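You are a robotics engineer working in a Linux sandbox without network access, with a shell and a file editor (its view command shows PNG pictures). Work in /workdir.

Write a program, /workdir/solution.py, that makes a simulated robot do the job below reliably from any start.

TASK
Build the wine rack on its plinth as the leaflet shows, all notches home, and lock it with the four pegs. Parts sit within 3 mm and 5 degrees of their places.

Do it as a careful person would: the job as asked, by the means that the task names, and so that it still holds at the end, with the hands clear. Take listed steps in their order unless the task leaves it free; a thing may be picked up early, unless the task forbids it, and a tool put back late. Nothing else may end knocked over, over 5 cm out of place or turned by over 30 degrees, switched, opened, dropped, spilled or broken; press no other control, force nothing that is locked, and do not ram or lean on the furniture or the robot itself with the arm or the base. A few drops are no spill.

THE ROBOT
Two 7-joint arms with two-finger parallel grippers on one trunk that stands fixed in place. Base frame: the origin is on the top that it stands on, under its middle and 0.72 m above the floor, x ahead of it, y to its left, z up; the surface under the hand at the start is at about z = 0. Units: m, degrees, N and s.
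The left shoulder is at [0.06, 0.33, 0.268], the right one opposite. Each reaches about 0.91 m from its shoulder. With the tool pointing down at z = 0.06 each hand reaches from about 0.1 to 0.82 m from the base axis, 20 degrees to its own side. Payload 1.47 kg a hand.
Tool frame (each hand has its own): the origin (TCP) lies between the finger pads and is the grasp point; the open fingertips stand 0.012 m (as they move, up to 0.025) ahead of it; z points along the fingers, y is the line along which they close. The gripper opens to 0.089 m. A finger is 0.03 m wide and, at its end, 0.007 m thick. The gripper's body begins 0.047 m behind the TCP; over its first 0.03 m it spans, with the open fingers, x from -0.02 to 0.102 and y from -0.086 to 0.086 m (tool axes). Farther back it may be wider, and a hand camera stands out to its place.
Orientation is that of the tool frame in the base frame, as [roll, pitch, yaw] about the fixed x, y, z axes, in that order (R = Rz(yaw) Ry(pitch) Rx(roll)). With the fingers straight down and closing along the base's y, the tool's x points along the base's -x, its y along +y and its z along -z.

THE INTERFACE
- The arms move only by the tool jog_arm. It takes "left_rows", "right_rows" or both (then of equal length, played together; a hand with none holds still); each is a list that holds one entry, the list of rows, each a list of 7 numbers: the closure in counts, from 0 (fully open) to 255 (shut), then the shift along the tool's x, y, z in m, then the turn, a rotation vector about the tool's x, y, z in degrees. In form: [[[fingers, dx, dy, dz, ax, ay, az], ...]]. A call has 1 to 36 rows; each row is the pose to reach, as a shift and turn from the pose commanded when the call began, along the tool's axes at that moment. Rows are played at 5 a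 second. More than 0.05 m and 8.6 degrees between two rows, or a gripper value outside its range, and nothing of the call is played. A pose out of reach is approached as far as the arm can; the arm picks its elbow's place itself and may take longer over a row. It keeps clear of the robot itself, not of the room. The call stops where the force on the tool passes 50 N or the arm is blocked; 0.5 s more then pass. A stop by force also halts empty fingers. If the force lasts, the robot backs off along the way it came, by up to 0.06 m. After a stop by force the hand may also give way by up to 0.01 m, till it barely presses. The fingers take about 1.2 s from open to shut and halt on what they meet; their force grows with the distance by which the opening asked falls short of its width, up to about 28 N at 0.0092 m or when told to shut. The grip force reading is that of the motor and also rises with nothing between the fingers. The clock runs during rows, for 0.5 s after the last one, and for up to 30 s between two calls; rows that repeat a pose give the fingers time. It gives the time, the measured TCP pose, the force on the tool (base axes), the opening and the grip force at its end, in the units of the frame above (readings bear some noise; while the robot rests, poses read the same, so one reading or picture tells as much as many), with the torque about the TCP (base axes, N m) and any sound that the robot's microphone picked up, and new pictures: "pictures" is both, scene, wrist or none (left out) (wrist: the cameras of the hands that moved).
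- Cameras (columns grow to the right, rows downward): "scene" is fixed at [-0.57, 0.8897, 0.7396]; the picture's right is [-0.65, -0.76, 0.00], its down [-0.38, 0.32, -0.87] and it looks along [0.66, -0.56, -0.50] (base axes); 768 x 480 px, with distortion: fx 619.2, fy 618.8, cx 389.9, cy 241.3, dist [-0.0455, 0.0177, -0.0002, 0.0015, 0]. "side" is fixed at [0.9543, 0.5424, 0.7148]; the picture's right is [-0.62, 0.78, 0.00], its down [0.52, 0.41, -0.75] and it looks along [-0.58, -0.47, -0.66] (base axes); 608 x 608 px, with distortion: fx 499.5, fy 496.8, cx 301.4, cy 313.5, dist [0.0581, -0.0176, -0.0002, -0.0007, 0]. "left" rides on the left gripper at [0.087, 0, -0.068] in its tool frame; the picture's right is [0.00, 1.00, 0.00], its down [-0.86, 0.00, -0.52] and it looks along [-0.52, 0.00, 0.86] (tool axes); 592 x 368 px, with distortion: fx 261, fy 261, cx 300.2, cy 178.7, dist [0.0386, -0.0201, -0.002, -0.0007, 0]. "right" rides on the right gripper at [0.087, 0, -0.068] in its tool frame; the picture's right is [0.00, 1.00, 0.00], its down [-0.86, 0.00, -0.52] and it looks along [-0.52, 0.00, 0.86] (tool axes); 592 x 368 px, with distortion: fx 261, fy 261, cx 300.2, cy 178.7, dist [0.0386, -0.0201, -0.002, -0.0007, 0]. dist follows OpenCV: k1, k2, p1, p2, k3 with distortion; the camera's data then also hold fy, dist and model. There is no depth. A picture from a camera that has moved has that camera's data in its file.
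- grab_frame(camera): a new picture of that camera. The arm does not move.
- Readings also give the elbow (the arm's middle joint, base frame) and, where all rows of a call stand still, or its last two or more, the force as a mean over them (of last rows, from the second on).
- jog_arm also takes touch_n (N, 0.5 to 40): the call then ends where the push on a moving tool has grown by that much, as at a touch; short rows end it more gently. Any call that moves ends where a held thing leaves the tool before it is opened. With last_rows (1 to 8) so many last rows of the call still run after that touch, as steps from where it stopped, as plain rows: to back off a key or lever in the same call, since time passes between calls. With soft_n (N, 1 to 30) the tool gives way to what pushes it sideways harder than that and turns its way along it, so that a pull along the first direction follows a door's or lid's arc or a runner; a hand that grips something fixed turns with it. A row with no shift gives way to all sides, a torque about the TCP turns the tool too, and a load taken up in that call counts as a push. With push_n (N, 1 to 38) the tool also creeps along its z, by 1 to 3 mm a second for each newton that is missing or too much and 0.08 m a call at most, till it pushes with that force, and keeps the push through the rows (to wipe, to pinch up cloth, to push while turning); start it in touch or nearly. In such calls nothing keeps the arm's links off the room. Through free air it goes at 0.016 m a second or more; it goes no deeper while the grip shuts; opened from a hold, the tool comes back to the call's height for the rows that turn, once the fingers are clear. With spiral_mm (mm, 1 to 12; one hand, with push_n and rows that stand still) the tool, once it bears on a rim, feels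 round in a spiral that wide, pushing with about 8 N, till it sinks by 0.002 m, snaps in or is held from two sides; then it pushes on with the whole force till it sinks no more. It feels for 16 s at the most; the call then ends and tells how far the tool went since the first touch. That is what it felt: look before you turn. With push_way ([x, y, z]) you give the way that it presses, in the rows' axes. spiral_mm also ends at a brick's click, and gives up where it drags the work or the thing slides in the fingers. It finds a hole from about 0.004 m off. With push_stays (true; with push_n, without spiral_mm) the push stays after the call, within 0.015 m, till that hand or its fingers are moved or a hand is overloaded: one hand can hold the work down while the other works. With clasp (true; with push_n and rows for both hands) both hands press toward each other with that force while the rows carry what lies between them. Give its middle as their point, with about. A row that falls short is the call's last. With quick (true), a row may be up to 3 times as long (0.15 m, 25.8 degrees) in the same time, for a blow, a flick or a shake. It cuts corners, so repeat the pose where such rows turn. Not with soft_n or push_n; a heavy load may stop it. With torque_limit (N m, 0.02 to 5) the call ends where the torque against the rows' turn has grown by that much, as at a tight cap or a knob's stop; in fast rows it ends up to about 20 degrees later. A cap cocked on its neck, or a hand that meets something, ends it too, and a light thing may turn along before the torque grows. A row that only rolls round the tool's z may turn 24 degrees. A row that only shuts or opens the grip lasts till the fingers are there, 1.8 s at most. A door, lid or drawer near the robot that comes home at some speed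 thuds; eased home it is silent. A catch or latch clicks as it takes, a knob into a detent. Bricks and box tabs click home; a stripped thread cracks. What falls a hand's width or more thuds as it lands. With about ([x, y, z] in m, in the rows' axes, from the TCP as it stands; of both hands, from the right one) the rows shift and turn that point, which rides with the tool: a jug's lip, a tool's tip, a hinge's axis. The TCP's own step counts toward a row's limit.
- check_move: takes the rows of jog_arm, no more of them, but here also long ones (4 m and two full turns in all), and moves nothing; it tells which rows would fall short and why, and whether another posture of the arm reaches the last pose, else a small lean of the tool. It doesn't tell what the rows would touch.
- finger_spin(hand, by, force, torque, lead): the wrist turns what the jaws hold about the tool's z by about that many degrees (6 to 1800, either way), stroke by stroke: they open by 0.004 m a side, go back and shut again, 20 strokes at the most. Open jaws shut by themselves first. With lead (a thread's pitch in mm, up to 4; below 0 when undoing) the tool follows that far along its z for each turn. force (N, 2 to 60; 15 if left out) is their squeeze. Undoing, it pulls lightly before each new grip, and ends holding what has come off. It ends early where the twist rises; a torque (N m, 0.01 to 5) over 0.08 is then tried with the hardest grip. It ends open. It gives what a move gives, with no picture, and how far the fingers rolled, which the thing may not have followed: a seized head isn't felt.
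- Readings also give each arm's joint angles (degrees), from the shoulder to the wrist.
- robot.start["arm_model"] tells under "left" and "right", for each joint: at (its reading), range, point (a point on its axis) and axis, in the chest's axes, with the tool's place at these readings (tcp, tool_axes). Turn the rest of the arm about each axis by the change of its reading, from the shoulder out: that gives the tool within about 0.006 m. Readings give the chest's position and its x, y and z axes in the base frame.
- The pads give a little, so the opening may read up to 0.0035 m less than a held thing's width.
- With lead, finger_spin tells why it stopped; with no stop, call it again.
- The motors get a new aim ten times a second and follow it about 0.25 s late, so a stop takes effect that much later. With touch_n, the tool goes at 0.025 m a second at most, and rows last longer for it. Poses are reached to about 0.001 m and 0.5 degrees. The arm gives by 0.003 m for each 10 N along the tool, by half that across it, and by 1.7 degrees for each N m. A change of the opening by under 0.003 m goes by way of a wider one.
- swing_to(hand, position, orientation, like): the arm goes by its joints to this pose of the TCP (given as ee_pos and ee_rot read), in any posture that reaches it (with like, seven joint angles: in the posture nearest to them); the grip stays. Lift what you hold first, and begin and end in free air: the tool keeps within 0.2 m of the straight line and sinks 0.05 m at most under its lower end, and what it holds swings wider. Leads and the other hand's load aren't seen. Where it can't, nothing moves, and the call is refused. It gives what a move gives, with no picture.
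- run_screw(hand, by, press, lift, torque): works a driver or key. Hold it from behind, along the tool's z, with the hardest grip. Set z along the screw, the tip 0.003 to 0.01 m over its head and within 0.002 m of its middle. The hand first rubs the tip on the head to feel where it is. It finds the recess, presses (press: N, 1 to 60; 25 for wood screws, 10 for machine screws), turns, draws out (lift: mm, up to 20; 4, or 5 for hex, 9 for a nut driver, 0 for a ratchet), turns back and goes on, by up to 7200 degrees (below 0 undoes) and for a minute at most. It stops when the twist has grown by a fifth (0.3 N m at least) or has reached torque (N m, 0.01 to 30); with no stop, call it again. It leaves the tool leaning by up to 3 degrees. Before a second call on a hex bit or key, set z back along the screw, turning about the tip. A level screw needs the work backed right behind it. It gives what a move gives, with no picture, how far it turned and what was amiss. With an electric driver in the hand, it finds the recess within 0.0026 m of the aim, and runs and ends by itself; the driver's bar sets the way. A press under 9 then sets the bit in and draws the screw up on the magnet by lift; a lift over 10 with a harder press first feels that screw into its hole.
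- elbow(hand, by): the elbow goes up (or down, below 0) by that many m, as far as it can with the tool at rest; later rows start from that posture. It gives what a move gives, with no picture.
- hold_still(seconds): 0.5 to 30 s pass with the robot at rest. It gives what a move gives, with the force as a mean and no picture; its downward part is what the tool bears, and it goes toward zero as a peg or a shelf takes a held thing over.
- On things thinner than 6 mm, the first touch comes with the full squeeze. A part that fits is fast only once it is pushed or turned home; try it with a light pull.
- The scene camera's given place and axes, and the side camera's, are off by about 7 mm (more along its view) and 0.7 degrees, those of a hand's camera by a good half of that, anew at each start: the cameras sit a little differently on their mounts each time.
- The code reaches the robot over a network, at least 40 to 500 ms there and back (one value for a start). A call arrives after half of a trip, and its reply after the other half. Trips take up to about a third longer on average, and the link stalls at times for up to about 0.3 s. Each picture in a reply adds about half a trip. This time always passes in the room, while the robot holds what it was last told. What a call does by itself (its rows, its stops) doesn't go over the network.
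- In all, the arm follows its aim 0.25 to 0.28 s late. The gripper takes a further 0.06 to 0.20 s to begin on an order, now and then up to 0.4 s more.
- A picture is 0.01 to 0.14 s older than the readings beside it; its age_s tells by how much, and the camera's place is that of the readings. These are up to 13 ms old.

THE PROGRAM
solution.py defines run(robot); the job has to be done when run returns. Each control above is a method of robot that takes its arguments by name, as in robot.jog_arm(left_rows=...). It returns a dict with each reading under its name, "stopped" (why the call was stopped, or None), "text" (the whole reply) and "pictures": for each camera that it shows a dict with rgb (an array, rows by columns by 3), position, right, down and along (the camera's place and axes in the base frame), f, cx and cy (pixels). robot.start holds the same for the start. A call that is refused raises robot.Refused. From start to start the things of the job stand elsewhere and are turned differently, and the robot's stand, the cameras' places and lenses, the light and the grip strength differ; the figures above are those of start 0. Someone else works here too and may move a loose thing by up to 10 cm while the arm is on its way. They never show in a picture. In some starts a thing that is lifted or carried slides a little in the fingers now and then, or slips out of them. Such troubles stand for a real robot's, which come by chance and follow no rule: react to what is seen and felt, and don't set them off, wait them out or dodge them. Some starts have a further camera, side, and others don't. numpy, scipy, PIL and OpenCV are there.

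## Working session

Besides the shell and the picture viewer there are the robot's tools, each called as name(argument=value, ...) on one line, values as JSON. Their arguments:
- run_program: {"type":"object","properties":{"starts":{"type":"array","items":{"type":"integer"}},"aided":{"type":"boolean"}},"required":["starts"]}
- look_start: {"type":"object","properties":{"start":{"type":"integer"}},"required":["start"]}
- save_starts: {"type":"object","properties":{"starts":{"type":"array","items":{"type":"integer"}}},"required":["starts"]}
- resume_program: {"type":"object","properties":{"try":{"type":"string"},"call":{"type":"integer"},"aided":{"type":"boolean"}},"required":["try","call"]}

Start 0 reads:
clock: 0.0
left_ee_pos: [0.4406, 0.4655, 0.2887]
left_ee_rot: [180.0, 0.0, -180.0]
left_wrist_force: [-0.3, 0.3, 0.2]
left_ft_torque: [0.02, 0.0, 0.0]
left_finger_gap: 0.0889
left_grip_force: 0.1
left_joint angles: [-26.3, -14.5, 6.0, 121.9, 1.6, 72.5, 159.1]
left_elbow: [0.0408, 0.3164, 0.5663]
right_ee_pos: [0.3903, -0.0311, 0.3122]
right_ee_rot: [-180.0, 0.0, 180.0]
right_wrist_force: [0.1, -0.1, 0.1]
right_ft_torque: [0.0, -0.02, 0.04]
right_finger_gap: 0.0888
right_grip_force: 0.0
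right_joint angles: [38.1, -6.7, 3.8, 110.4, 0.4, 76.3, -138.3]
right_elbow: [0.0734, -0.3179, 0.5621]
chest position: [-0.0001, 0.0, 0.2681]
chest axes: [[1.0, 0.0004, 0.0], [-0.0004, 1.0, 0.0], [0.0, 0.0, 1.0]]
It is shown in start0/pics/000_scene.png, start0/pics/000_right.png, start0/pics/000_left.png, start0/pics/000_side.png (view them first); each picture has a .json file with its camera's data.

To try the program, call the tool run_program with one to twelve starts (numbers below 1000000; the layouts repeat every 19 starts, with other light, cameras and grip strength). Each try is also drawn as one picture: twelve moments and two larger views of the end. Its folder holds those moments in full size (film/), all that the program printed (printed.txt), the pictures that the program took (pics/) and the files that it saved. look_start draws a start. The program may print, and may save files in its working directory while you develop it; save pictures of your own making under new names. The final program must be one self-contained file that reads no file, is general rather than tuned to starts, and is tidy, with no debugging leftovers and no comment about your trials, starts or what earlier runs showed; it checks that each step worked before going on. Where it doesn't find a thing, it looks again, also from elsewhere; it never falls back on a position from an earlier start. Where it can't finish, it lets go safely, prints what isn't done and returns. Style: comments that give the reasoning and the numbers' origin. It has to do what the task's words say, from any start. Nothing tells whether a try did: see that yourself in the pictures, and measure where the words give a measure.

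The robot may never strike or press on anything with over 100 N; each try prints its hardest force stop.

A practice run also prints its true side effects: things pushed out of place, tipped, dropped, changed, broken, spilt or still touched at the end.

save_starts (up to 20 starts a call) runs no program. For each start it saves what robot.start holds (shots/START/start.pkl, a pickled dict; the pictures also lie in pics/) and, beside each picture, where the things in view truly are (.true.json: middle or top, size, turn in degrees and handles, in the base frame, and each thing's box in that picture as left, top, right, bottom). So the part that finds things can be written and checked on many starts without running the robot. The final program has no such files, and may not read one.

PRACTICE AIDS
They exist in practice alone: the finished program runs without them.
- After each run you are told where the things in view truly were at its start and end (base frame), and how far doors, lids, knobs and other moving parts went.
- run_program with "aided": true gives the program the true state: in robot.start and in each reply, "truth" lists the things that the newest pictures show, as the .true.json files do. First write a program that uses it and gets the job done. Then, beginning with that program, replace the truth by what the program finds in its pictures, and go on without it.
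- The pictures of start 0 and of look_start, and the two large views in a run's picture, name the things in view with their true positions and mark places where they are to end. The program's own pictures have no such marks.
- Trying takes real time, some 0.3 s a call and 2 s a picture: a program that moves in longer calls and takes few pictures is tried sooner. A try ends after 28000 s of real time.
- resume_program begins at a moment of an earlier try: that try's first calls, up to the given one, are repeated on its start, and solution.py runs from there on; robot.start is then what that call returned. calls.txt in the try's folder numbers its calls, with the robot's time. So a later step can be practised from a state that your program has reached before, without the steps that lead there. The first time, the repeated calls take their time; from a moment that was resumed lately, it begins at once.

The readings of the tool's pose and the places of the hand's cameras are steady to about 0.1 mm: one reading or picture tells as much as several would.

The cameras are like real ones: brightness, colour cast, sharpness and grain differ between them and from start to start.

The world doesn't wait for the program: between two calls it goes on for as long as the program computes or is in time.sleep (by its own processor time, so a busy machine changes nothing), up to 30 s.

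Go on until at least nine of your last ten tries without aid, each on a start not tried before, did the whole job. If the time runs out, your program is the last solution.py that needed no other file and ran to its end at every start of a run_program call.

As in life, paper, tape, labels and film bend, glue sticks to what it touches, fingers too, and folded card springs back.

```bash
cd /workdir; ls -laR . | head -60; nproc; free -g; python3 -V; python3 -c "import cv2, scipy, numpy; print(cv2.__version__, scipy.__version__, numpy.__version__)"
```

```text
.:
total 16
drwxr-xr-x  4 agent agent 4096 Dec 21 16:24 .
drwxr-xr-x 22 root  root  4096 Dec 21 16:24 ..
drwxr-xr-x  2 agent agent 4096 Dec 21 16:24 pics
drwxr-xr-x  3 agent agent 4096 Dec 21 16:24 start0

./pics:
total 8
drwxr-xr-x 2 agent agent 4096 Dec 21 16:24 .
drwxr-xr-x 4 agent agent 4096 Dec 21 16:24 ..

./start0:
total 12
drwxr-xr-x 3 agent agent 4096 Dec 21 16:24 .
drwxr-xr-x 4 agent agent 4096 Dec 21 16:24 ..
drwxr-xr-x 2 agent agent 4096 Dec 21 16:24 pics

./start0/pics:
total 1632
drwxr-xr-x 2 agent agent   4096 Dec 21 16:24 .
drwxr-xr-x 3 agent agent   4096 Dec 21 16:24 ..
-rw-r--r-- 1 agent agent    275 Jan  1  1970 000_left.json
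-rw-r--r-- 1 agent agent 286552 Jan  1  1970 000_left.png
-rw-r--r-- 1 agent agent    270 Jan  1  1970 000_right.json
-rw-r--r-- 1 agent agent 292494 Jan  1  1970 000_right.png
-rw-r--r-- 1 agent agent    276 Jan  1  1970 000_scene.json
-rw-r--r-- 1 agent agent 531403 Jan  1  1970 000_scene.png
-rw-r--r-- 1 agent agent    276 Jan  1  1970 000_side.json
-rw-r--r-- 1 agent agent 532004 Jan  1  1970 000_side.png
2
               total        used        free      shared  buff/cache   available
Mem:               3           0           3           0           0           3
Swap:              0           0           0
Python 3.13.15
4.12.0 1.16.1 2.3.5
```

View /workdir/start0/pics/000_scene.png

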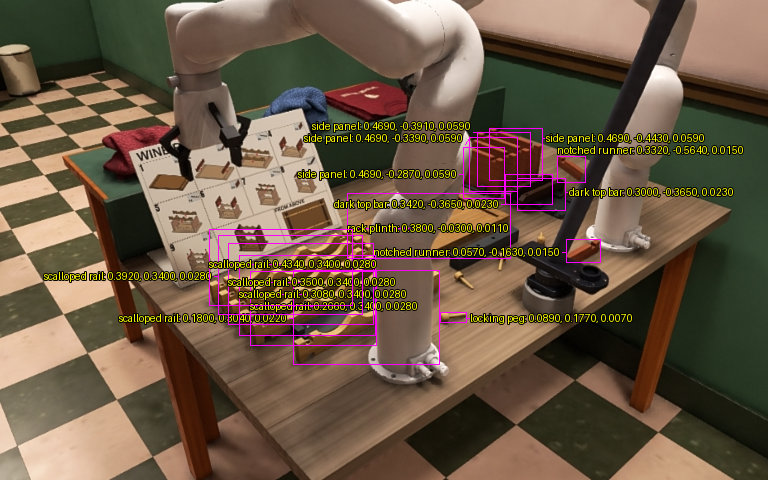

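View /workdir/start0/pics/000_side.png

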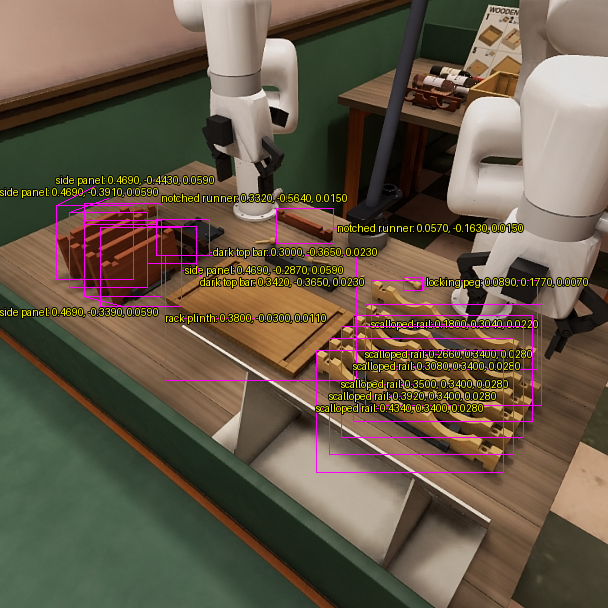

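View /workdir/start0/pics/000_left.png

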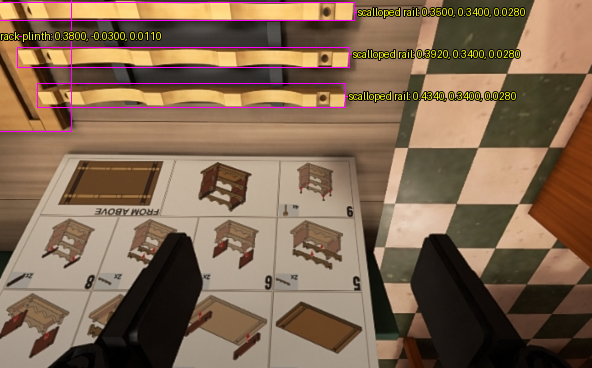

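View /workdir/start0/pics/000_right.png

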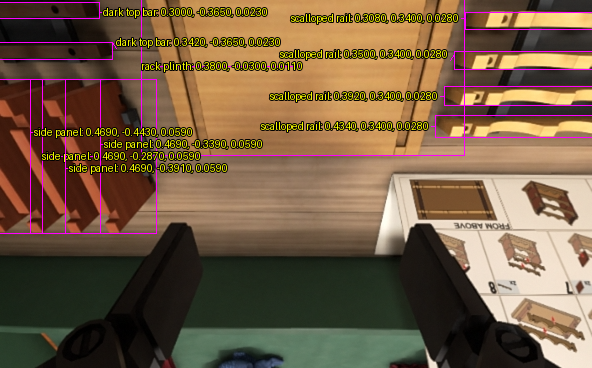

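save_starts(starts=[0,1,2,3,4,5,6,7,8,9,10,11,12,13,14,15,16,17,18])

```text
shots/0: start.pkl, pics/000_scene.true.json, pics/000_right.true.json, pics/000_left.true.json, pics/000_side.true.json
shots/1: start.pkl, pics/000_scene.true.json, pics/000_right.true.json, pics/000_left.true.json, pics/000_side.true.json
shots/2: start.pkl, pics/000_scene.true.json, pics/000_right.true.json, pics/000_left.true.json, pics/000_side.true.json
shots/3: start.pkl, pics/000_scene.true.json, pics/000_right.true.json, pics/000_left.true.json, pics/000_side.true.json
shots/4: start.pkl, pics/000_scene.true.json, pics/000_right.true.json, pics/000_left.true.json, pics/000_side.true.json
shots/5: start.pkl, pics/000_scene.true.json, pics/000_right.true.json, pics/000_left.true.json, pics/000_side.true.json
shots/6: start.pkl, pics/000_scene.true.json, pics/000_right.true.json, pics/000_left.true.json, pics/000_side.true.json
shots/7: start.pkl, pics/000_scene.true.json, pics/000_right.true.json, pics/000_left.true.json, pics/000_side.true.json
shots/8: start.pkl, pics/000_scene.true.json, pics/000_right.true.json, pics/000_left.true.json, pics/000_side.true.json
shots/9: start.pkl, pics/000_scene.true.json, pics/000_right.true.json, pics/000_left.true.json, pics/000_side.true.json
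shots/10: start.pkl, pics/000_scene.true.json, pics/000_right.true.json, pics/000_left.true.json, pics/000_side.true.json
shots/11: start.pkl, pics/000_scene.true.json, pics/000_right.true.json, pics/000_left.true.json, pics/000_side.true.json
shots/12: start.pkl, pics/000_scene.true.json, pics/000_right.true.json, pics/000_left.true.json, pics/000_side.true.json
shots/13: start.pkl, pics/000_scene.true.json, pics/000_right.true.json, pics/000_left.true.json, pics/000_side.true.json
shots/14: start.pkl, pics/000_scene.true.json, pics/000_right.true.json, pics/000_left.true.json, pics/000_side.true.json
shots/15: start.pkl, pics/000_scene.true.json, pics/000_right.true.json, pics/000_left.true.json, pics/000_side.true.json
shots/16: start.pkl, pics/000_scene.true.json, pics/000_right.true.json, pics/000_left.true.json, pics/000_side.true.json
shots/17: start.pkl, pics/000_scene.true.json, pics/000_right.true.json, pics/000_left.true.json, pics/000_side.true.json
shots/18: start.pkl, pics/000_scene.true.json, pics/000_right.true.json, pics/000_left.true.json, pics/000_side.true.json
```

```bash
cd /workdir; cat start0/pics/*.json
```

```text
{"position": [0.3536, 0.4653, 0.3562], "right": [-0.0009, 1.0, -0.0002], "down": [0.8562, 0.0009, 0.5167], "along": [0.5167, 0.0003, -0.8562], "f": 261.0, "cx": 300.2, "cy": 178.7, "fy": 261.0, "dist": [0.0386, -0.0201, -0.002, -0.0007, 0], "model": "radial", "age_s": 0.038}{"position": [0.3033, -0.031, 0.3801], "right": [-0.0011, 1.0, 0.0], "down": [0.8562, 0.001, 0.5166], "along": [0.5166, 0.0006, -0.8562], "f": 261.0, "cx": 300.2, "cy": 178.7, "fy": 261.0, "dist": [0.0386, -0.0201, -0.002, -0.0007, 0], "model": "radial", "age_s": 0.041}{"position": [-0.57, 0.8897, 0.7396], "right": [-0.6468, -0.7626, 0.0], "down": [-0.3803, 0.3226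, -0.8668], "along": [0.661, -0.5607, -0.4987], "f": 619.2, "cx": 389.9, "cy": 241.3, "fy": 618.8, "dist": [-0.0455, 0.0177, -0.0002, 0.0015, 0], "model": "radial", "age_s": 0.081}{"position": [0.9543, 0.5424, 0.7148], "right": [-0.625, 0.7806, 0.0], "down": [0.5174, 0.4142, -0.7488], "along": [-0.5845, -0.468, -0.6628], "f": 499.5, "cx": 301.4, "cy": 313.5, "fy": 496.8, "dist": [0.0581, -0.0176, -0.0002, -0.0007, 0], "model": "radial", "age_s": 0.051}
```

```bash
cd /workdir; ls shots/0 shots/0/pics; cat shots/0/pics/000_side.true.json; echo; python3 -c "
import pickle
s=pickle.load(open('shots/0/start.pkl','rb'))
for k,v in s.items():
    if k=='pictures':
        for c,p in v.items(): print(c,{a:(b if a!='rgb' else b.shape) for a,b in p.items()})
    else: print(k,':',v)
"
```

```text
shots/0:
pics
start.pkl

shots/0/pics:
000_left.json
000_left.png
000_left.true.json
000_right.json
000_right.png
000_right.true.json
000_scene.json
000_scene.png
000_scene.true.json
000_side.json
000_side.png
000_side.true.json
{"time_s": 0.0, "things": [{"name": "rack plinth", "centre": [0.38, -0.03, 0.011], "size": [0.356, 0.208, 0.021], "yaw": -90.0, "tilt": 0, "foot_top_z": [0.0, 0.021], "box": [165, 255, 356, 380]}, {"name": "notched runner", "centre": [0.057, -0.163, 0.015], "size": [0.18, 0.014, 0.03], "yaw": -91.0, "tilt": 0, "foot_top_z": [0.0, 0.03], "box": [276, 208, 333, 243]}, {"name": "notched runner", "centre": [0.332, -0.564, 0.015], "size": [0.18, 0.014, 0.03], "yaw": 158.0, "tilt": 0, "foot_top_z": [0.0, 0.03], "box": [84, 203, 157, 224]}, {"name": "scalloped rail", "centre": [0.18, 0.304, 0.022], "size": [0.344, 0.014, 0.044], "yaw": -89.0, "tilt": 0, "foot_top_z": [0.0, 0.044], "box": [371, 280, 537, 369]}, {"name": "scalloped rail", "centre": [0.266, 0.34, 0.028],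 "size": [0.344, 0.014, 0.044], "yaw": -90.0, "tilt": 0, "foot_top_z": [0.006, 0.05], "box": [365, 304, 541, 405]}, {"name": "side panel", "centre": [0.469, -0.287, 0.059], "size": [0.18, 0.014, 0.106], "yaw": 0.0, "tilt": 0, "foot_top_z": [0.006, 0.112], "box": [100, 227, 181, 306]}, {"name": "side panel", "centre": [0.469, -0.339, 0.059], "size": [0.18, 0.014, 0.106], "yaw": 0.0, "tilt": 0, "foot_top_z": [0.006, 0.112], "box": [84, 220, 161, 296]}, {"name": "scalloped rail", "centre": [0.308, 0.34, 0.028], "size": [0.344, 0.014, 0.044], "yaw": -90.0, "tilt": 0, "foot_top_z": [0.006, 0.05], "box": [353, 315, 532, 421]}, {"name": "scalloped rail", "centre": [0.35, 0.34, 0.028], "size": [0.344, 0.014, 0.044], "yaw": -90.0, "tilt": 0, "foot_top_z": [0.006, 0.05], "box": [341, 326, 523, 437]}, {"name": "side panel", "centre": [0.469, -0.391, 0.059], "size": [0.18, 0.014, 0.106], "yaw": 0.0, "tilt": 0, "foot_top_z": [0.006, 0.112], "box": [69, 212, 147, 287]}, {"name": "side panel", "centre": [0.469, -0.443, 0.059], "size": [0.18, 0.014, 0.106], "yaw": 0.0, "tilt": 0, "foot_top_z": [0.006, 0.112], "box": [56, 205, 133, 279]}, {"name": "scalloped rail", "centre": [0.392, 0.34, 0.028], "size": [0.344, 0.014, 0.044], "yaw": -90.0, "tilt": 0, "foot_top_z": [0.006, 0.05], "box": [329, 338, 513, 454]}, {"name": "scalloped rail", "centre": [0.434, 0.34, 0.028], "size": [0.344, 0.014, 0.044], "yaw": -90.0, "tilt": 0, "foot_top_z": [0.006, 0.05], "box": [316, 350, 503, 472]}, {"name": "dark top bar", "centre": [0.3, -0.365, 0.023], "size": [0.18, 0.014, 0.034], "yaw": -90.0, "tilt": 0, "foot_top_z": [0.006, 0.04], "box": [156, 219, 209, 255]}, {"name": "dark top bar", "centre": [0.342, -0.365, 0.023], "size": [0.18, 0.014, 0.034], "yaw": -90.0, "tilt": 0, "foot_top_z": [0.006, 0.04],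 "box": [147, 226, 196, 263]}, {"name": "locking peg", "centre": [0.089, 0.177, 0.007], "size": [0.018, 0.018, 0.054], "yaw": 160.0, "tilt": 82, "foot_top_z": [-0.008, 0.021], "box": [403, 277, 422, 290]}]}
stopped : None
text : clock: 0.0
left_ee_pos: [0.4406, 0.4655, 0.2887]
left_ee_rot: [180.0, 0.0, -180.0]
left_wrist_force: [-0.3, 0.3, 0.2]
left_ft_torque: [0.02, 0.0, 0.0]
left_finger_gap: 0.0889
left_grip_force: 0.1
left_joint angles: [-26.3, -14.5, 6.0, 121.9, 1.6, 72.5, 159.1]
left_elbow: [0.0408, 0.3164, 0.5663]
right_ee_pos: [0.3903, -0.0311, 0.3122]
right_ee_rot: [-180.0, 0.0, 180.0]
right_wrist_force: [0.1, -0.1, 0.1]
right_ft_torque: [0.0, -0.02, 0.04]
right_finger_gap: 0.0888
right_grip_force: 0.0
right_joint angles: [38.1, -6.7, 3.8, 110.4, 0.4, 76.3, -138.3]
right_elbow: [0.0734, -0.3179, 0.5621]
chest position: [-0.0001, 0.0, 0.2681]
chest axes: [[1.0, 0.0004, 0.0], [-0.0004, 1.0, 0.0], [0.0, 0.0, 1.0]]
clock : 0.0
left_ee_pos : [0.4406, 0.4655, 0.2887]
left_ee_rot : [180.0, 0.0, -180.0]
left_wrist_force : [-0.3, 0.3, 0.2]
left_ft_torque : [0.02, 0.0, 0.0]
left_finger_gap : 0.0889
left_grip_force : 0.1
left_joint angles : [-26.3, -14.5, 6.0, 121.9, 1.6, 72.5, 159.1]
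left_elbow : [0.0408, 0.3164, 0.5663]
right_ee_pos : [0.3903, -0.0311, 0.3122]
right_ee_rot : [-180.0, 0.0, 180.0]
right_wrist_force : [0.1, -0.1, 0.1]
right_ft_torque : [0.0, -0.02, 0.04]
right_finger_gap : 0.0888
right_grip_force : 0.0
right_joint angles : [38.1, -6.7, 3.8, 110.4, 0.4, 76.3, -138.3]
right_elbow : [0.0734, -0.3179, 0.5621]
chest position : [-0.0001, 0.0, 0.2681]
chest axes : [[1.0, 0.0004, 0.0], [-0.0004, 1.0, 0.0], [0.0, 0.0, 1.0]]
scene {'position': array([-0.57  ,  0.8897,  0.7396]), 'right': array([-0.6468, -0.7626,  0.    ]), 'down': array([-0.3803,  0.3226, -0.8668]), 'along': array([ 0.661 , -0.5607, -0.4987]), 'f': 619.2, 'cx': 389.9, 'cy': 241.3, 'fy': 618.8, 'dist': array([-0.0455,  0.0177, -0.0002,  0.0015,  0.    ]), 'model': 'radial', 'age_s': 0.081, 'rgb': (480, 768, 3)}
right {'position': array([ 0.3033, -0.031 ,  0.3801]), 'right': array([-0.0011,  1.    ,  0.    ]), 'down': array([0.8562, 0.001 , 0.5166]), 'along': array([ 5.166e-01,  6.000e-04, -8.562e-01]), 'f': 261.0, 'cx': 300.2, 'cy': 178.7, 'fy': 261.0, 'dist': array([ 0.0386, -0.0201, -0.002 , -0.0007,  0.    ]), 'model': 'radial', 'age_s': 0.041, 'rgb': (368, 592, 3)}
left {'position': array([0.3536, 0.4653, 0.3562]), 'right': array([-9.e-04,  1.e+00, -2.e-04]), 'down': array([0.8562, 0.0009, 0.5167]), 'along': array([ 5.167e-01,  3.000e-04, -8.562e-01]), 'f': 261.0, 'cx': 300.2, 'cy': 178.7, 'fy': 261.0, 'dist': array([ 0.0386, -0.0201, -0.002 , -0.0007,  0.    ]), 'model': 'radial', 'age_s': 0.038, 'rgb': (368, 592, 3)}
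side {'position': array([0.9543, 0.5424, 0.7148]), 'right': array([-0.625 ,  0.7806,  0.    ]), 'down': array([ 0.5174,  0.4142, -0.7488]), 'along': array([-0.5845, -0.468 , -0.6628]), 'f': 499.5, 'cx': 301.4, 'cy': 313.5, 'fy': 496.8, 'dist': array([ 0.0581, -0.0176, -0.0002, -0.0007,  0.    ]), 'model': 'radial', 'age_s': 0.051, 'rgb': (608, 608, 3)}
arm_model : {'left': {'at': [-26.34, -14.48, 6.04, 121.94, 1.58, 72.48, 159.07], 'range': [[-175.0, 175.0], [-116.0, 118.0], [-175.0, 175.0], [-3.0, 181.0], [-175.0, 175.0], [-95.0, 178.0], [-175.0, 175.0]], 'point': [[0.06, 0.33, 0.0], [0.06, 0.33, 0.0], [-0.0057, 0.2975, 0.2837], [0.0421, 0.315, 0.2968], [0.3696, 0.4381, 0.2675], [0.3696, 0.4381, 0.2675], [0.4406, 0.4653, 0.1705]], 'axis': [[0.0, 0.0, -1.0], [-0.4436, 0.8962, 0.0], [0.2242, 0.111, -0.9682], [-0.3498, 0.9365, 0.0263], [-0.8905, -0.3411, 0.3012], [-0.3577, 0.9338, 0.0], [0.0001, 0.0, 1.0]], 'slides': [False, False, False, False, False, False, False], 'tcp': [0.4406, 0.4653, 0.0207], 'tool_axes': [[-1.0, -0.0005, 0.0001], [-0.0005, 1.0, 0.0], [-0.0001, 0.0, -1.0]]}, 'right': {'at': [38.12, -6.66, 3.76, 110.39, 0.45, 76.25, -138.27], 'range': [[-175.0, 175.0], [-116.0, 118.0], [-175.0, 175.0], [-3.0, 181.0], [-175.0, 175.0], [-95.0, 178.0], [-175.0, 175.0]], 'point': [[0.06, -0.33, 0.0], [0.06, -0.33, 0.0], [0.0333, -0.351, 0.2911], [0.0721, -0.3161, 0.2971], [0.3336, -0.0819, 0.291], [0.3336, -0.0819, 0.291], [0.3903, -0.0313, 0.194]], 'axis': [[0.0, 0.0, 1.0], [-0.6173, 0.7867, 0.0], [-0.0912, -0.0715, 0.9933], [-0.6672, 0.7448, -0.0076], [0.7247, 0.6468, -0.2377], [-0.6659, 0.7461, 0.0], [0.0, 0.0, -1.0]], 'slides': [False, False, False, False, False, False, False], 'tcp': [0.3903, -0.0313, 0.0442], 'tool_axes': [[-1.0, -0.0003, 0.0], [-0.0003, 1.0, 0.0],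 [0.0, 0.0, -1.0]]}}
```

```bash
cd /workdir; cat > dumptruth.py <<'E'
import json,glob,sys
for s in range(19):
    seen={}
    for f in glob.glob(f'shots/{s}/pics/*.true.json'):
        d=json.load(open(f))
        for k in d:
            if k not in('time_s','things'): print(k,d[k])
        for t in d['things']:
            seen[(t['name'],tuple(t['centre']))]=t
    print('---',s, [f.split('_')[-1][:-4] for f in glob.glob(f'shots/{s}/pics/*.png')])
    by={}
    for (n,c),t in sorted(seen.items()):
        by.setdefault((n,tuple(t['size'])),[]).append(f"({c[0]*1000:.0f},{c[1]*1000:.0f},{c[2]*1000:.0f},y{t['yaw']:.0f}"+(f",t{t['tilt']}" if t['tilt'] else '')+')'+(str({k:v for k,v in t.items() if k not in ('name','centre','size','yaw','tilt','foot_top_z','box')}) if len(t)>7 else ''))
    for k,v in by.items(): print(' ',k[0],[round(x*1000) for x in k[1]],' '.join(v))
E
python3 dumptruth.py
```

```text
--- 0 ['scene', 'left', 'right', 'side']
  dark top bar [180, 14, 34] (300,-365,23,y-90) (342,-365,23,y-90)
  locking peg [18, 18, 54] (89,177,7,y160,t82)
  notched runner [180, 14, 30] (57,-163,15,y-91) (332,-564,15,y158)
  rack plinth [356, 208, 21] (380,-30,11,y-90)
  scalloped rail [344, 14, 44] (180,304,22,y-89) (266,340,28,y-90) (308,340,28,y-90) (350,340,28,y-90) (392,340,28,y-90) (434,340,28,y-90)
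  side panel [180, 14, 106] (469,-443,59,y0) (469,-391,59,y0) (469,-339,59,y0) (469,-287,59,y0)
--- 1 ['scene', 'left', 'right', 'side']
  dark top bar [180, 14, 34] (600,465,23,y90) (826,239,17,y-105)
  locking peg [18, 18, 54] (393,-10,7,y137,t82)
  notched runner [180, 14, 30] (545,620,15,y173) (730,398,15,y91)
  rack plinth [356, 208, 21] (415,192,11,y-14)
  scalloped rail [344, 14, 44] (466,-240,28,y90) (508,-240,28,y90) (550,-240,28,y90) (592,-240,28,y90) (676,-240,28,y90) (804,-171,22,y-109)
  side panel [180, 14, 106] (431,387,59,y180) (431,439,59,y180) (431,491,59,y180) (431,543,59,y180)
--- 2 ['scene', 'left', 'right', 'side']
  dark top bar [180, 14, 34] (300,-465,23,y-90) (384,-663,17,y-157)
  locking peg [18, 18, 54] (157,86,7,y-17,t82)
  notched runner [180, 14, 30] (96,-549,15,y62) (153,-331,15,y100)
  rack plinth [356, 208, 21] (488,-180,11,y-155)
  scalloped rail [344, 14, 44] (224,240,28,y-90) (266,240,28,y-90) (308,240,28,y-90) (350,240,28,y-90) (392,240,28,y-90) (434,240,28,y-90)
  side panel [180, 14, 106] (469,-543,59,y0) (469,-491,59,y0) (469,-439,59,y0) (469,-387,59,y0)
--- 3 ['scene', 'left', 'right', 'side']
  dark top bar [180, 14, 34] (300,-165,23,y-90) (342,-165,23,y-90)
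  locking peg [18, 18, 54] (344,-14,7,y-6,t82)
  notched runner [180, 14, 30] (122,-39,15,y97) (358,-383,15,y47)
  rack plinth [356, 208, 21] (468,179,11,y-164)
  scalloped rail [344, 14, 44] (124,605,22,y-82) (224,540,28,y-90) (266,540,28,y-90) (308,540,28,y-90) (392,540,28,y-90) (434,540,28,y-90)
  side panel [180, 14, 106] (469,-243,59,y0) (469,-191,59,y0) (469,-139,59,y0) (469,-87,59,y0)
--- 4 ['scene', 'left', 'right', 'side']
  dark top bar [180, 14, 34] (196,-496,17,y-30) (300,-365,23,y-90)
  locking peg [18, 18, 54] (479,172,7,y-22,t82)
  notched runner [180, 14, 30] (94,-243,15,y-168) (475,-527,15,y163)
  rack plinth [356, 208, 21] (464,-48,11,y-28)
  scalloped rail [344, 14, 44] (204,284,29,y-95) (266,340,28,y-90) (308,340,28,y-90) (350,340,28,y-90) (392,340,28,y-90) (434,340,28,y-90)
  side panel [180, 14, 106] (469,-443,59,y0) (469,-391,59,y0) (469,-339,59,y0) (469,-287,59,y0)
--- 5 ['scene', 'left', 'right', 'side']
  dark top bar [180, 14, 34] (123,-85,17,y96) (300,-165,23,y-90)
  locking peg [18, 18, 54] (15,443,7,y50,t82)
  notched runner [180, 14, 30] (258,-165,21,y-90) (566,-305,15,y-177)
  rack plinth [356, 208, 21] (363,140,11,y-90)
  scalloped rail [344, 14, 44] (224,540,28,y-90) (266,540,28,y-90) (308,540,28,y-90) (350,540,28,y-90) (392,540,28,y-90) (434,540,28,y-90)
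  side panel [180, 14, 106] (469,-243,59,y0) (469,-191,59,y0) (469,-139,59,y0) (469,-87,59,y0)
--- 6 ['scene', 'left', 'right', 'side']
  dark top bar [180, 14, 34] (528,316,17,y8) (700,465,23,y90)
  locking peg [18, 18, 54] (754,267,7,y-163,t82)
  notched runner [180, 14, 30] (717,607,15,y6) (867,416,18,y-36,t2)
  rack plinth [356, 208, 21] (536,134,11,y-175)
  scalloped rail [344, 14, 44] (566,-240,28,y90) (608,-240,28,y90) (650,-240,28,y90) (692,-240,28,y90) (734,-240,28,y90) (776,-240,28,y90)
  side panel [180, 14, 106] (531,387,59,y180) (531,439,59,y180) (531,491,59,y180) (531,543,59,y180)
--- 7 ['scene', 'left', 'right', 'side']
  dark top bar [180, 14, 34] (600,465,23,y90) (649,633,17,y177)
  locking peg [18, 18, 54] (802,-203,7,y-134,t82)
  notched runner [180, 14, 30] (730,455,20,y-177,t3) (824,255,15,y121)
  rack plinth [356, 208, 21] (510,142,11,y92)
  scalloped rail [344, 14, 44] (466,-240,28,y90) (508,-240,28,y90) (550,-240,28,y90) (592,-240,28,y90) (634,-240,28,y90) (676,-240,28,y90)
  side panel [180, 14, 106] (431,387,59,y180) (431,439,59,y180) (431,491,59,y180) (431,543,59,y180)
--- 8 ['scene', 'left', 'right', 'side']
  dark top bar [180, 14, 34] (376,676,17,y160) (600,465,23,y90)
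  locking peg [18, 18, 54] (787,102,7,y-17,t82)
  notched runner [180, 14, 30] (741,463,15,y80) (842,315,15,y101)
  rack plinth [356, 208, 21] (544,135,11,y92)
  scalloped rail [344, 14, 44] (466,-240,28,y90) (508,-240,28,y90) (550,-240,28,y90) (592,-240,28,y90) (634,-240,28,y90) (814,-218,22,y53)
  side panel [180, 14, 106] (431,387,59,y180) (431,439,59,y180) (431,491,59,y180) (431,543,59,y180)
--- 9 ['scene', 'left', 'right', 'side']
  dark top bar [180, 14, 34] (557,531,22,y92,t3) (817,308,17,y-77)
  locking peg [18, 18, 54] (659,296,7,y-22,t82)
  notched runner [180, 14, 30] (577,171,15,y11) (642,527,20,y-90,t3)
  rack plinth [356, 208, 21] (321,161,11,y-95)
  scalloped rail [344, 14, 44] (413,-303,22,y-89) (466,-240,28,y90) (550,-240,28,y90) (592,-240,28,y90) (676,-240,28,y90) (819,-152,22,y112)
  side panel [180, 14, 106] (431,387,59,y180) (431,439,59,y180) (431,491,59,y180) (431,543,59,y180)
--- 10 ['scene', 'left', 'right', 'side']
  dark top bar [180, 14, 34] (300,-465,23,y-90) (342,-465,23,y-90)
  locking peg [18, 18, 54] (153,208,7,y-34,t82)
  notched runner [180, 14, 30] (171,-263,15,y-1) (258,-465,21,y-90)
  rack plinth [356, 208, 21] (534,-142,11,y177)
  scalloped rail [344, 14, 44] (224,240,28,y-90) (266,240,28,y-90) (308,240,28,y-90) (350,240,28,y-90) (392,240,28,y-90) (434,240,28,y-90)
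  side panel [180, 14, 106] (469,-543,59,y0) (469,-491,59,y0) (469,-439,59,y0) (469,-387,59,y0)
--- 11 ['scene', 'left', 'right', 'side']
  dark top bar [180, 14, 34] (422,645,17,y138) (776,265,17,y84)
  locking peg [18, 18, 54] (715,122,7,y17,t82)
  notched runner [180, 14, 30] (642,465,21,y90) (684,465,21,y90)
  rack plinth [356, 208, 21] (427,157,11,y6)
  scalloped rail [344, 14, 44] (413,-303,22,y96) (466,-240,28,y90) (550,-240,28,y90) (634,-240,28,y90) (676,-240,28,y90) (854,-196,22,y-84)
  side panel [180, 14, 106] (431,387,59,y180) (431,439,59,y180) (431,491,59,y180) (431,543,59,y180)
--- 12 ['scene', 'left', 'right', 'side']
  dark top bar [180, 14, 34] (600,465,23,y90) (774,488,17,y-76)
  locking peg [18, 18, 54] (708,166,25,y73,t29)
  notched runner [180, 14, 30] (539,622,15,y24) (684,465,21,y90)
  rack plinth [356, 208, 21] (542,134,11,y88)
  scalloped rail [344, 14, 44] (466,-240,28,y90) (508,-240,28,y90) (550,-240,28,y90) (634,-240,28,y90) (676,-240,28,y90) (807,-45,22,y-84)
  side panel [180, 14, 106] (431,387,59,y180) (431,439,59,y180) (431,491,59,y180) (431,543,59,y180)
--- 13 ['scene', 'left', 'right', 'side']
  dark top bar [180, 14, 34] (300,-165,23,y-90) (355,-337,17,y179)
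  locking peg [18, 18, 54] (110,-20,7,y121,t82)
  notched runner [180, 14, 30] (127,-154,15,y118) (216,-165,21,y-90)
  rack plinth [356, 208, 21] (399,134,11,y-89)
  scalloped rail [344, 14, 44] (68,603,22,y-102) (224,540,28,y-90) (308,540,28,y-90) (350,540,28,y-90) (392,540,28,y-90) (485,513,22,y93)
  side panel [180, 14, 106] (469,-243,59,y0) (469,-191,59,y0) (469,-139,59,y0) (469,-87,59,y0)
--- 14 ['scene', 'left', 'right', 'side']
  dark top bar [180, 14, 34] (800,375,17,y-149) (823,214,17,y164)
  locking peg [18, 18, 54] (675,22,7,y-29,t82)
  notched runner [180, 14, 30] (642,465,21,y90) (684,465,21,y90)
  rack plinth [356, 208, 21] (404,146,11,y25)
  scalloped rail [344, 14, 44] (415,-228,22,y-94) (466,-240,28,y90) (508,-240,28,y90) (592,-240,28,y90) (634,-240,28,y90) (676,-240,28,y90)
  side panel [180, 14, 106] (431,387,59,y180) (431,439,59,y180) (431,491,59,y180) (431,543,59,y180)
--- 15 ['scene', 'left', 'right', 'side']
  dark top bar [180, 14, 34] (281,-146,17,y-75) (300,-465,23,y-90)
  locking peg [18, 18, 54] (132,-122,7,y-152,t82)
  notched runner [180, 14, 30] (58,-193,15,y166) (325,-630,15,y-9)
  rack plinth [356, 208, 21] (508,-204,11,y-1)
  scalloped rail [344, 14, 44] (224,240,28,y-90) (266,240,28,y-90) (308,240,28,y-90) (350,240,28,y-90) (392,240,28,y-90) (475,94,22,y-90)
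  side panel [180, 14, 106] (469,-543,59,y0) (469,-491,59,y0) (469,-439,59,y0) (469,-387,59,y0)
--- 16 ['scene', 'left', 'right', 'side']
  dark top bar [180, 14, 34] (600,465,23,y90) (804,234,17,y-87)
  locking peg [18, 18, 54] (851,37,7,y-114,t82)
  notched runner [180, 14, 30] (711,491,20,y9,t4) (761,445,19,y-4,t2)
  rack plinth [356, 208, 21] (536,150,11,y90)
  scalloped rail [344, 14, 44] (508,-240,28,y90) (550,-240,28,y90) (592,-240,28,y90) (634,-240,28,y90) (676,-240,28,y90) (801,-281,22,y-114)
  side panel [180, 14, 106] (431,387,59,y180) (431,439,59,y180) (431,491,59,y180) (431,543,59,y180)
--- 17 ['scene', 'left', 'right', 'side']
  dark top bar [180, 14, 34] (300,-565,23,y-90) (611,-695,17,y-6)
  locking peg [18, 18, 54] (165,-314,7,y44,t82)
  notched runner [180, 14, 30] (142,-537,15,y-80) (216,-565,21,y-90)
  rack plinth [356, 208, 21] (513,-281,11,y157)
  scalloped rail [344, 14, 44] (224,140,28,y-90) (266,140,28,y-90) (308,140,28,y-90) (350,140,28,y-90) (392,140,28,y-90) (434,140,28,y-90)
  side panel [180, 14, 106] (469,-643,59,y0) (469,-591,59,y0) (469,-539,59,y0) (469,-487,59,y0)
--- 18 ['scene', 'left', 'right', 'side']
  dark top bar [180, 14, 34] (615,260,17,y160) (650,115,23,y90)
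  locking peg [18, 18, 54] (685,-62,7,y34,t82)
  notched runner [180, 14, 30] (692,115,21,y90) (839,154,15,y135)
  rack plinth [356, 208, 21] (443,-164,11,y-168)
  scalloped rail [344, 14, 44] (476,-568,22,y95) (558,-590,28,y90) (642,-590,28,y90) (684,-590,28,y90) (726,-590,28,y90) (872,-462,22,y-111)
  side panel [180, 14, 106] (481,37,59,y180) (481,89,59,y180) (481,141,59,y180) (481,193,59,y180)
```

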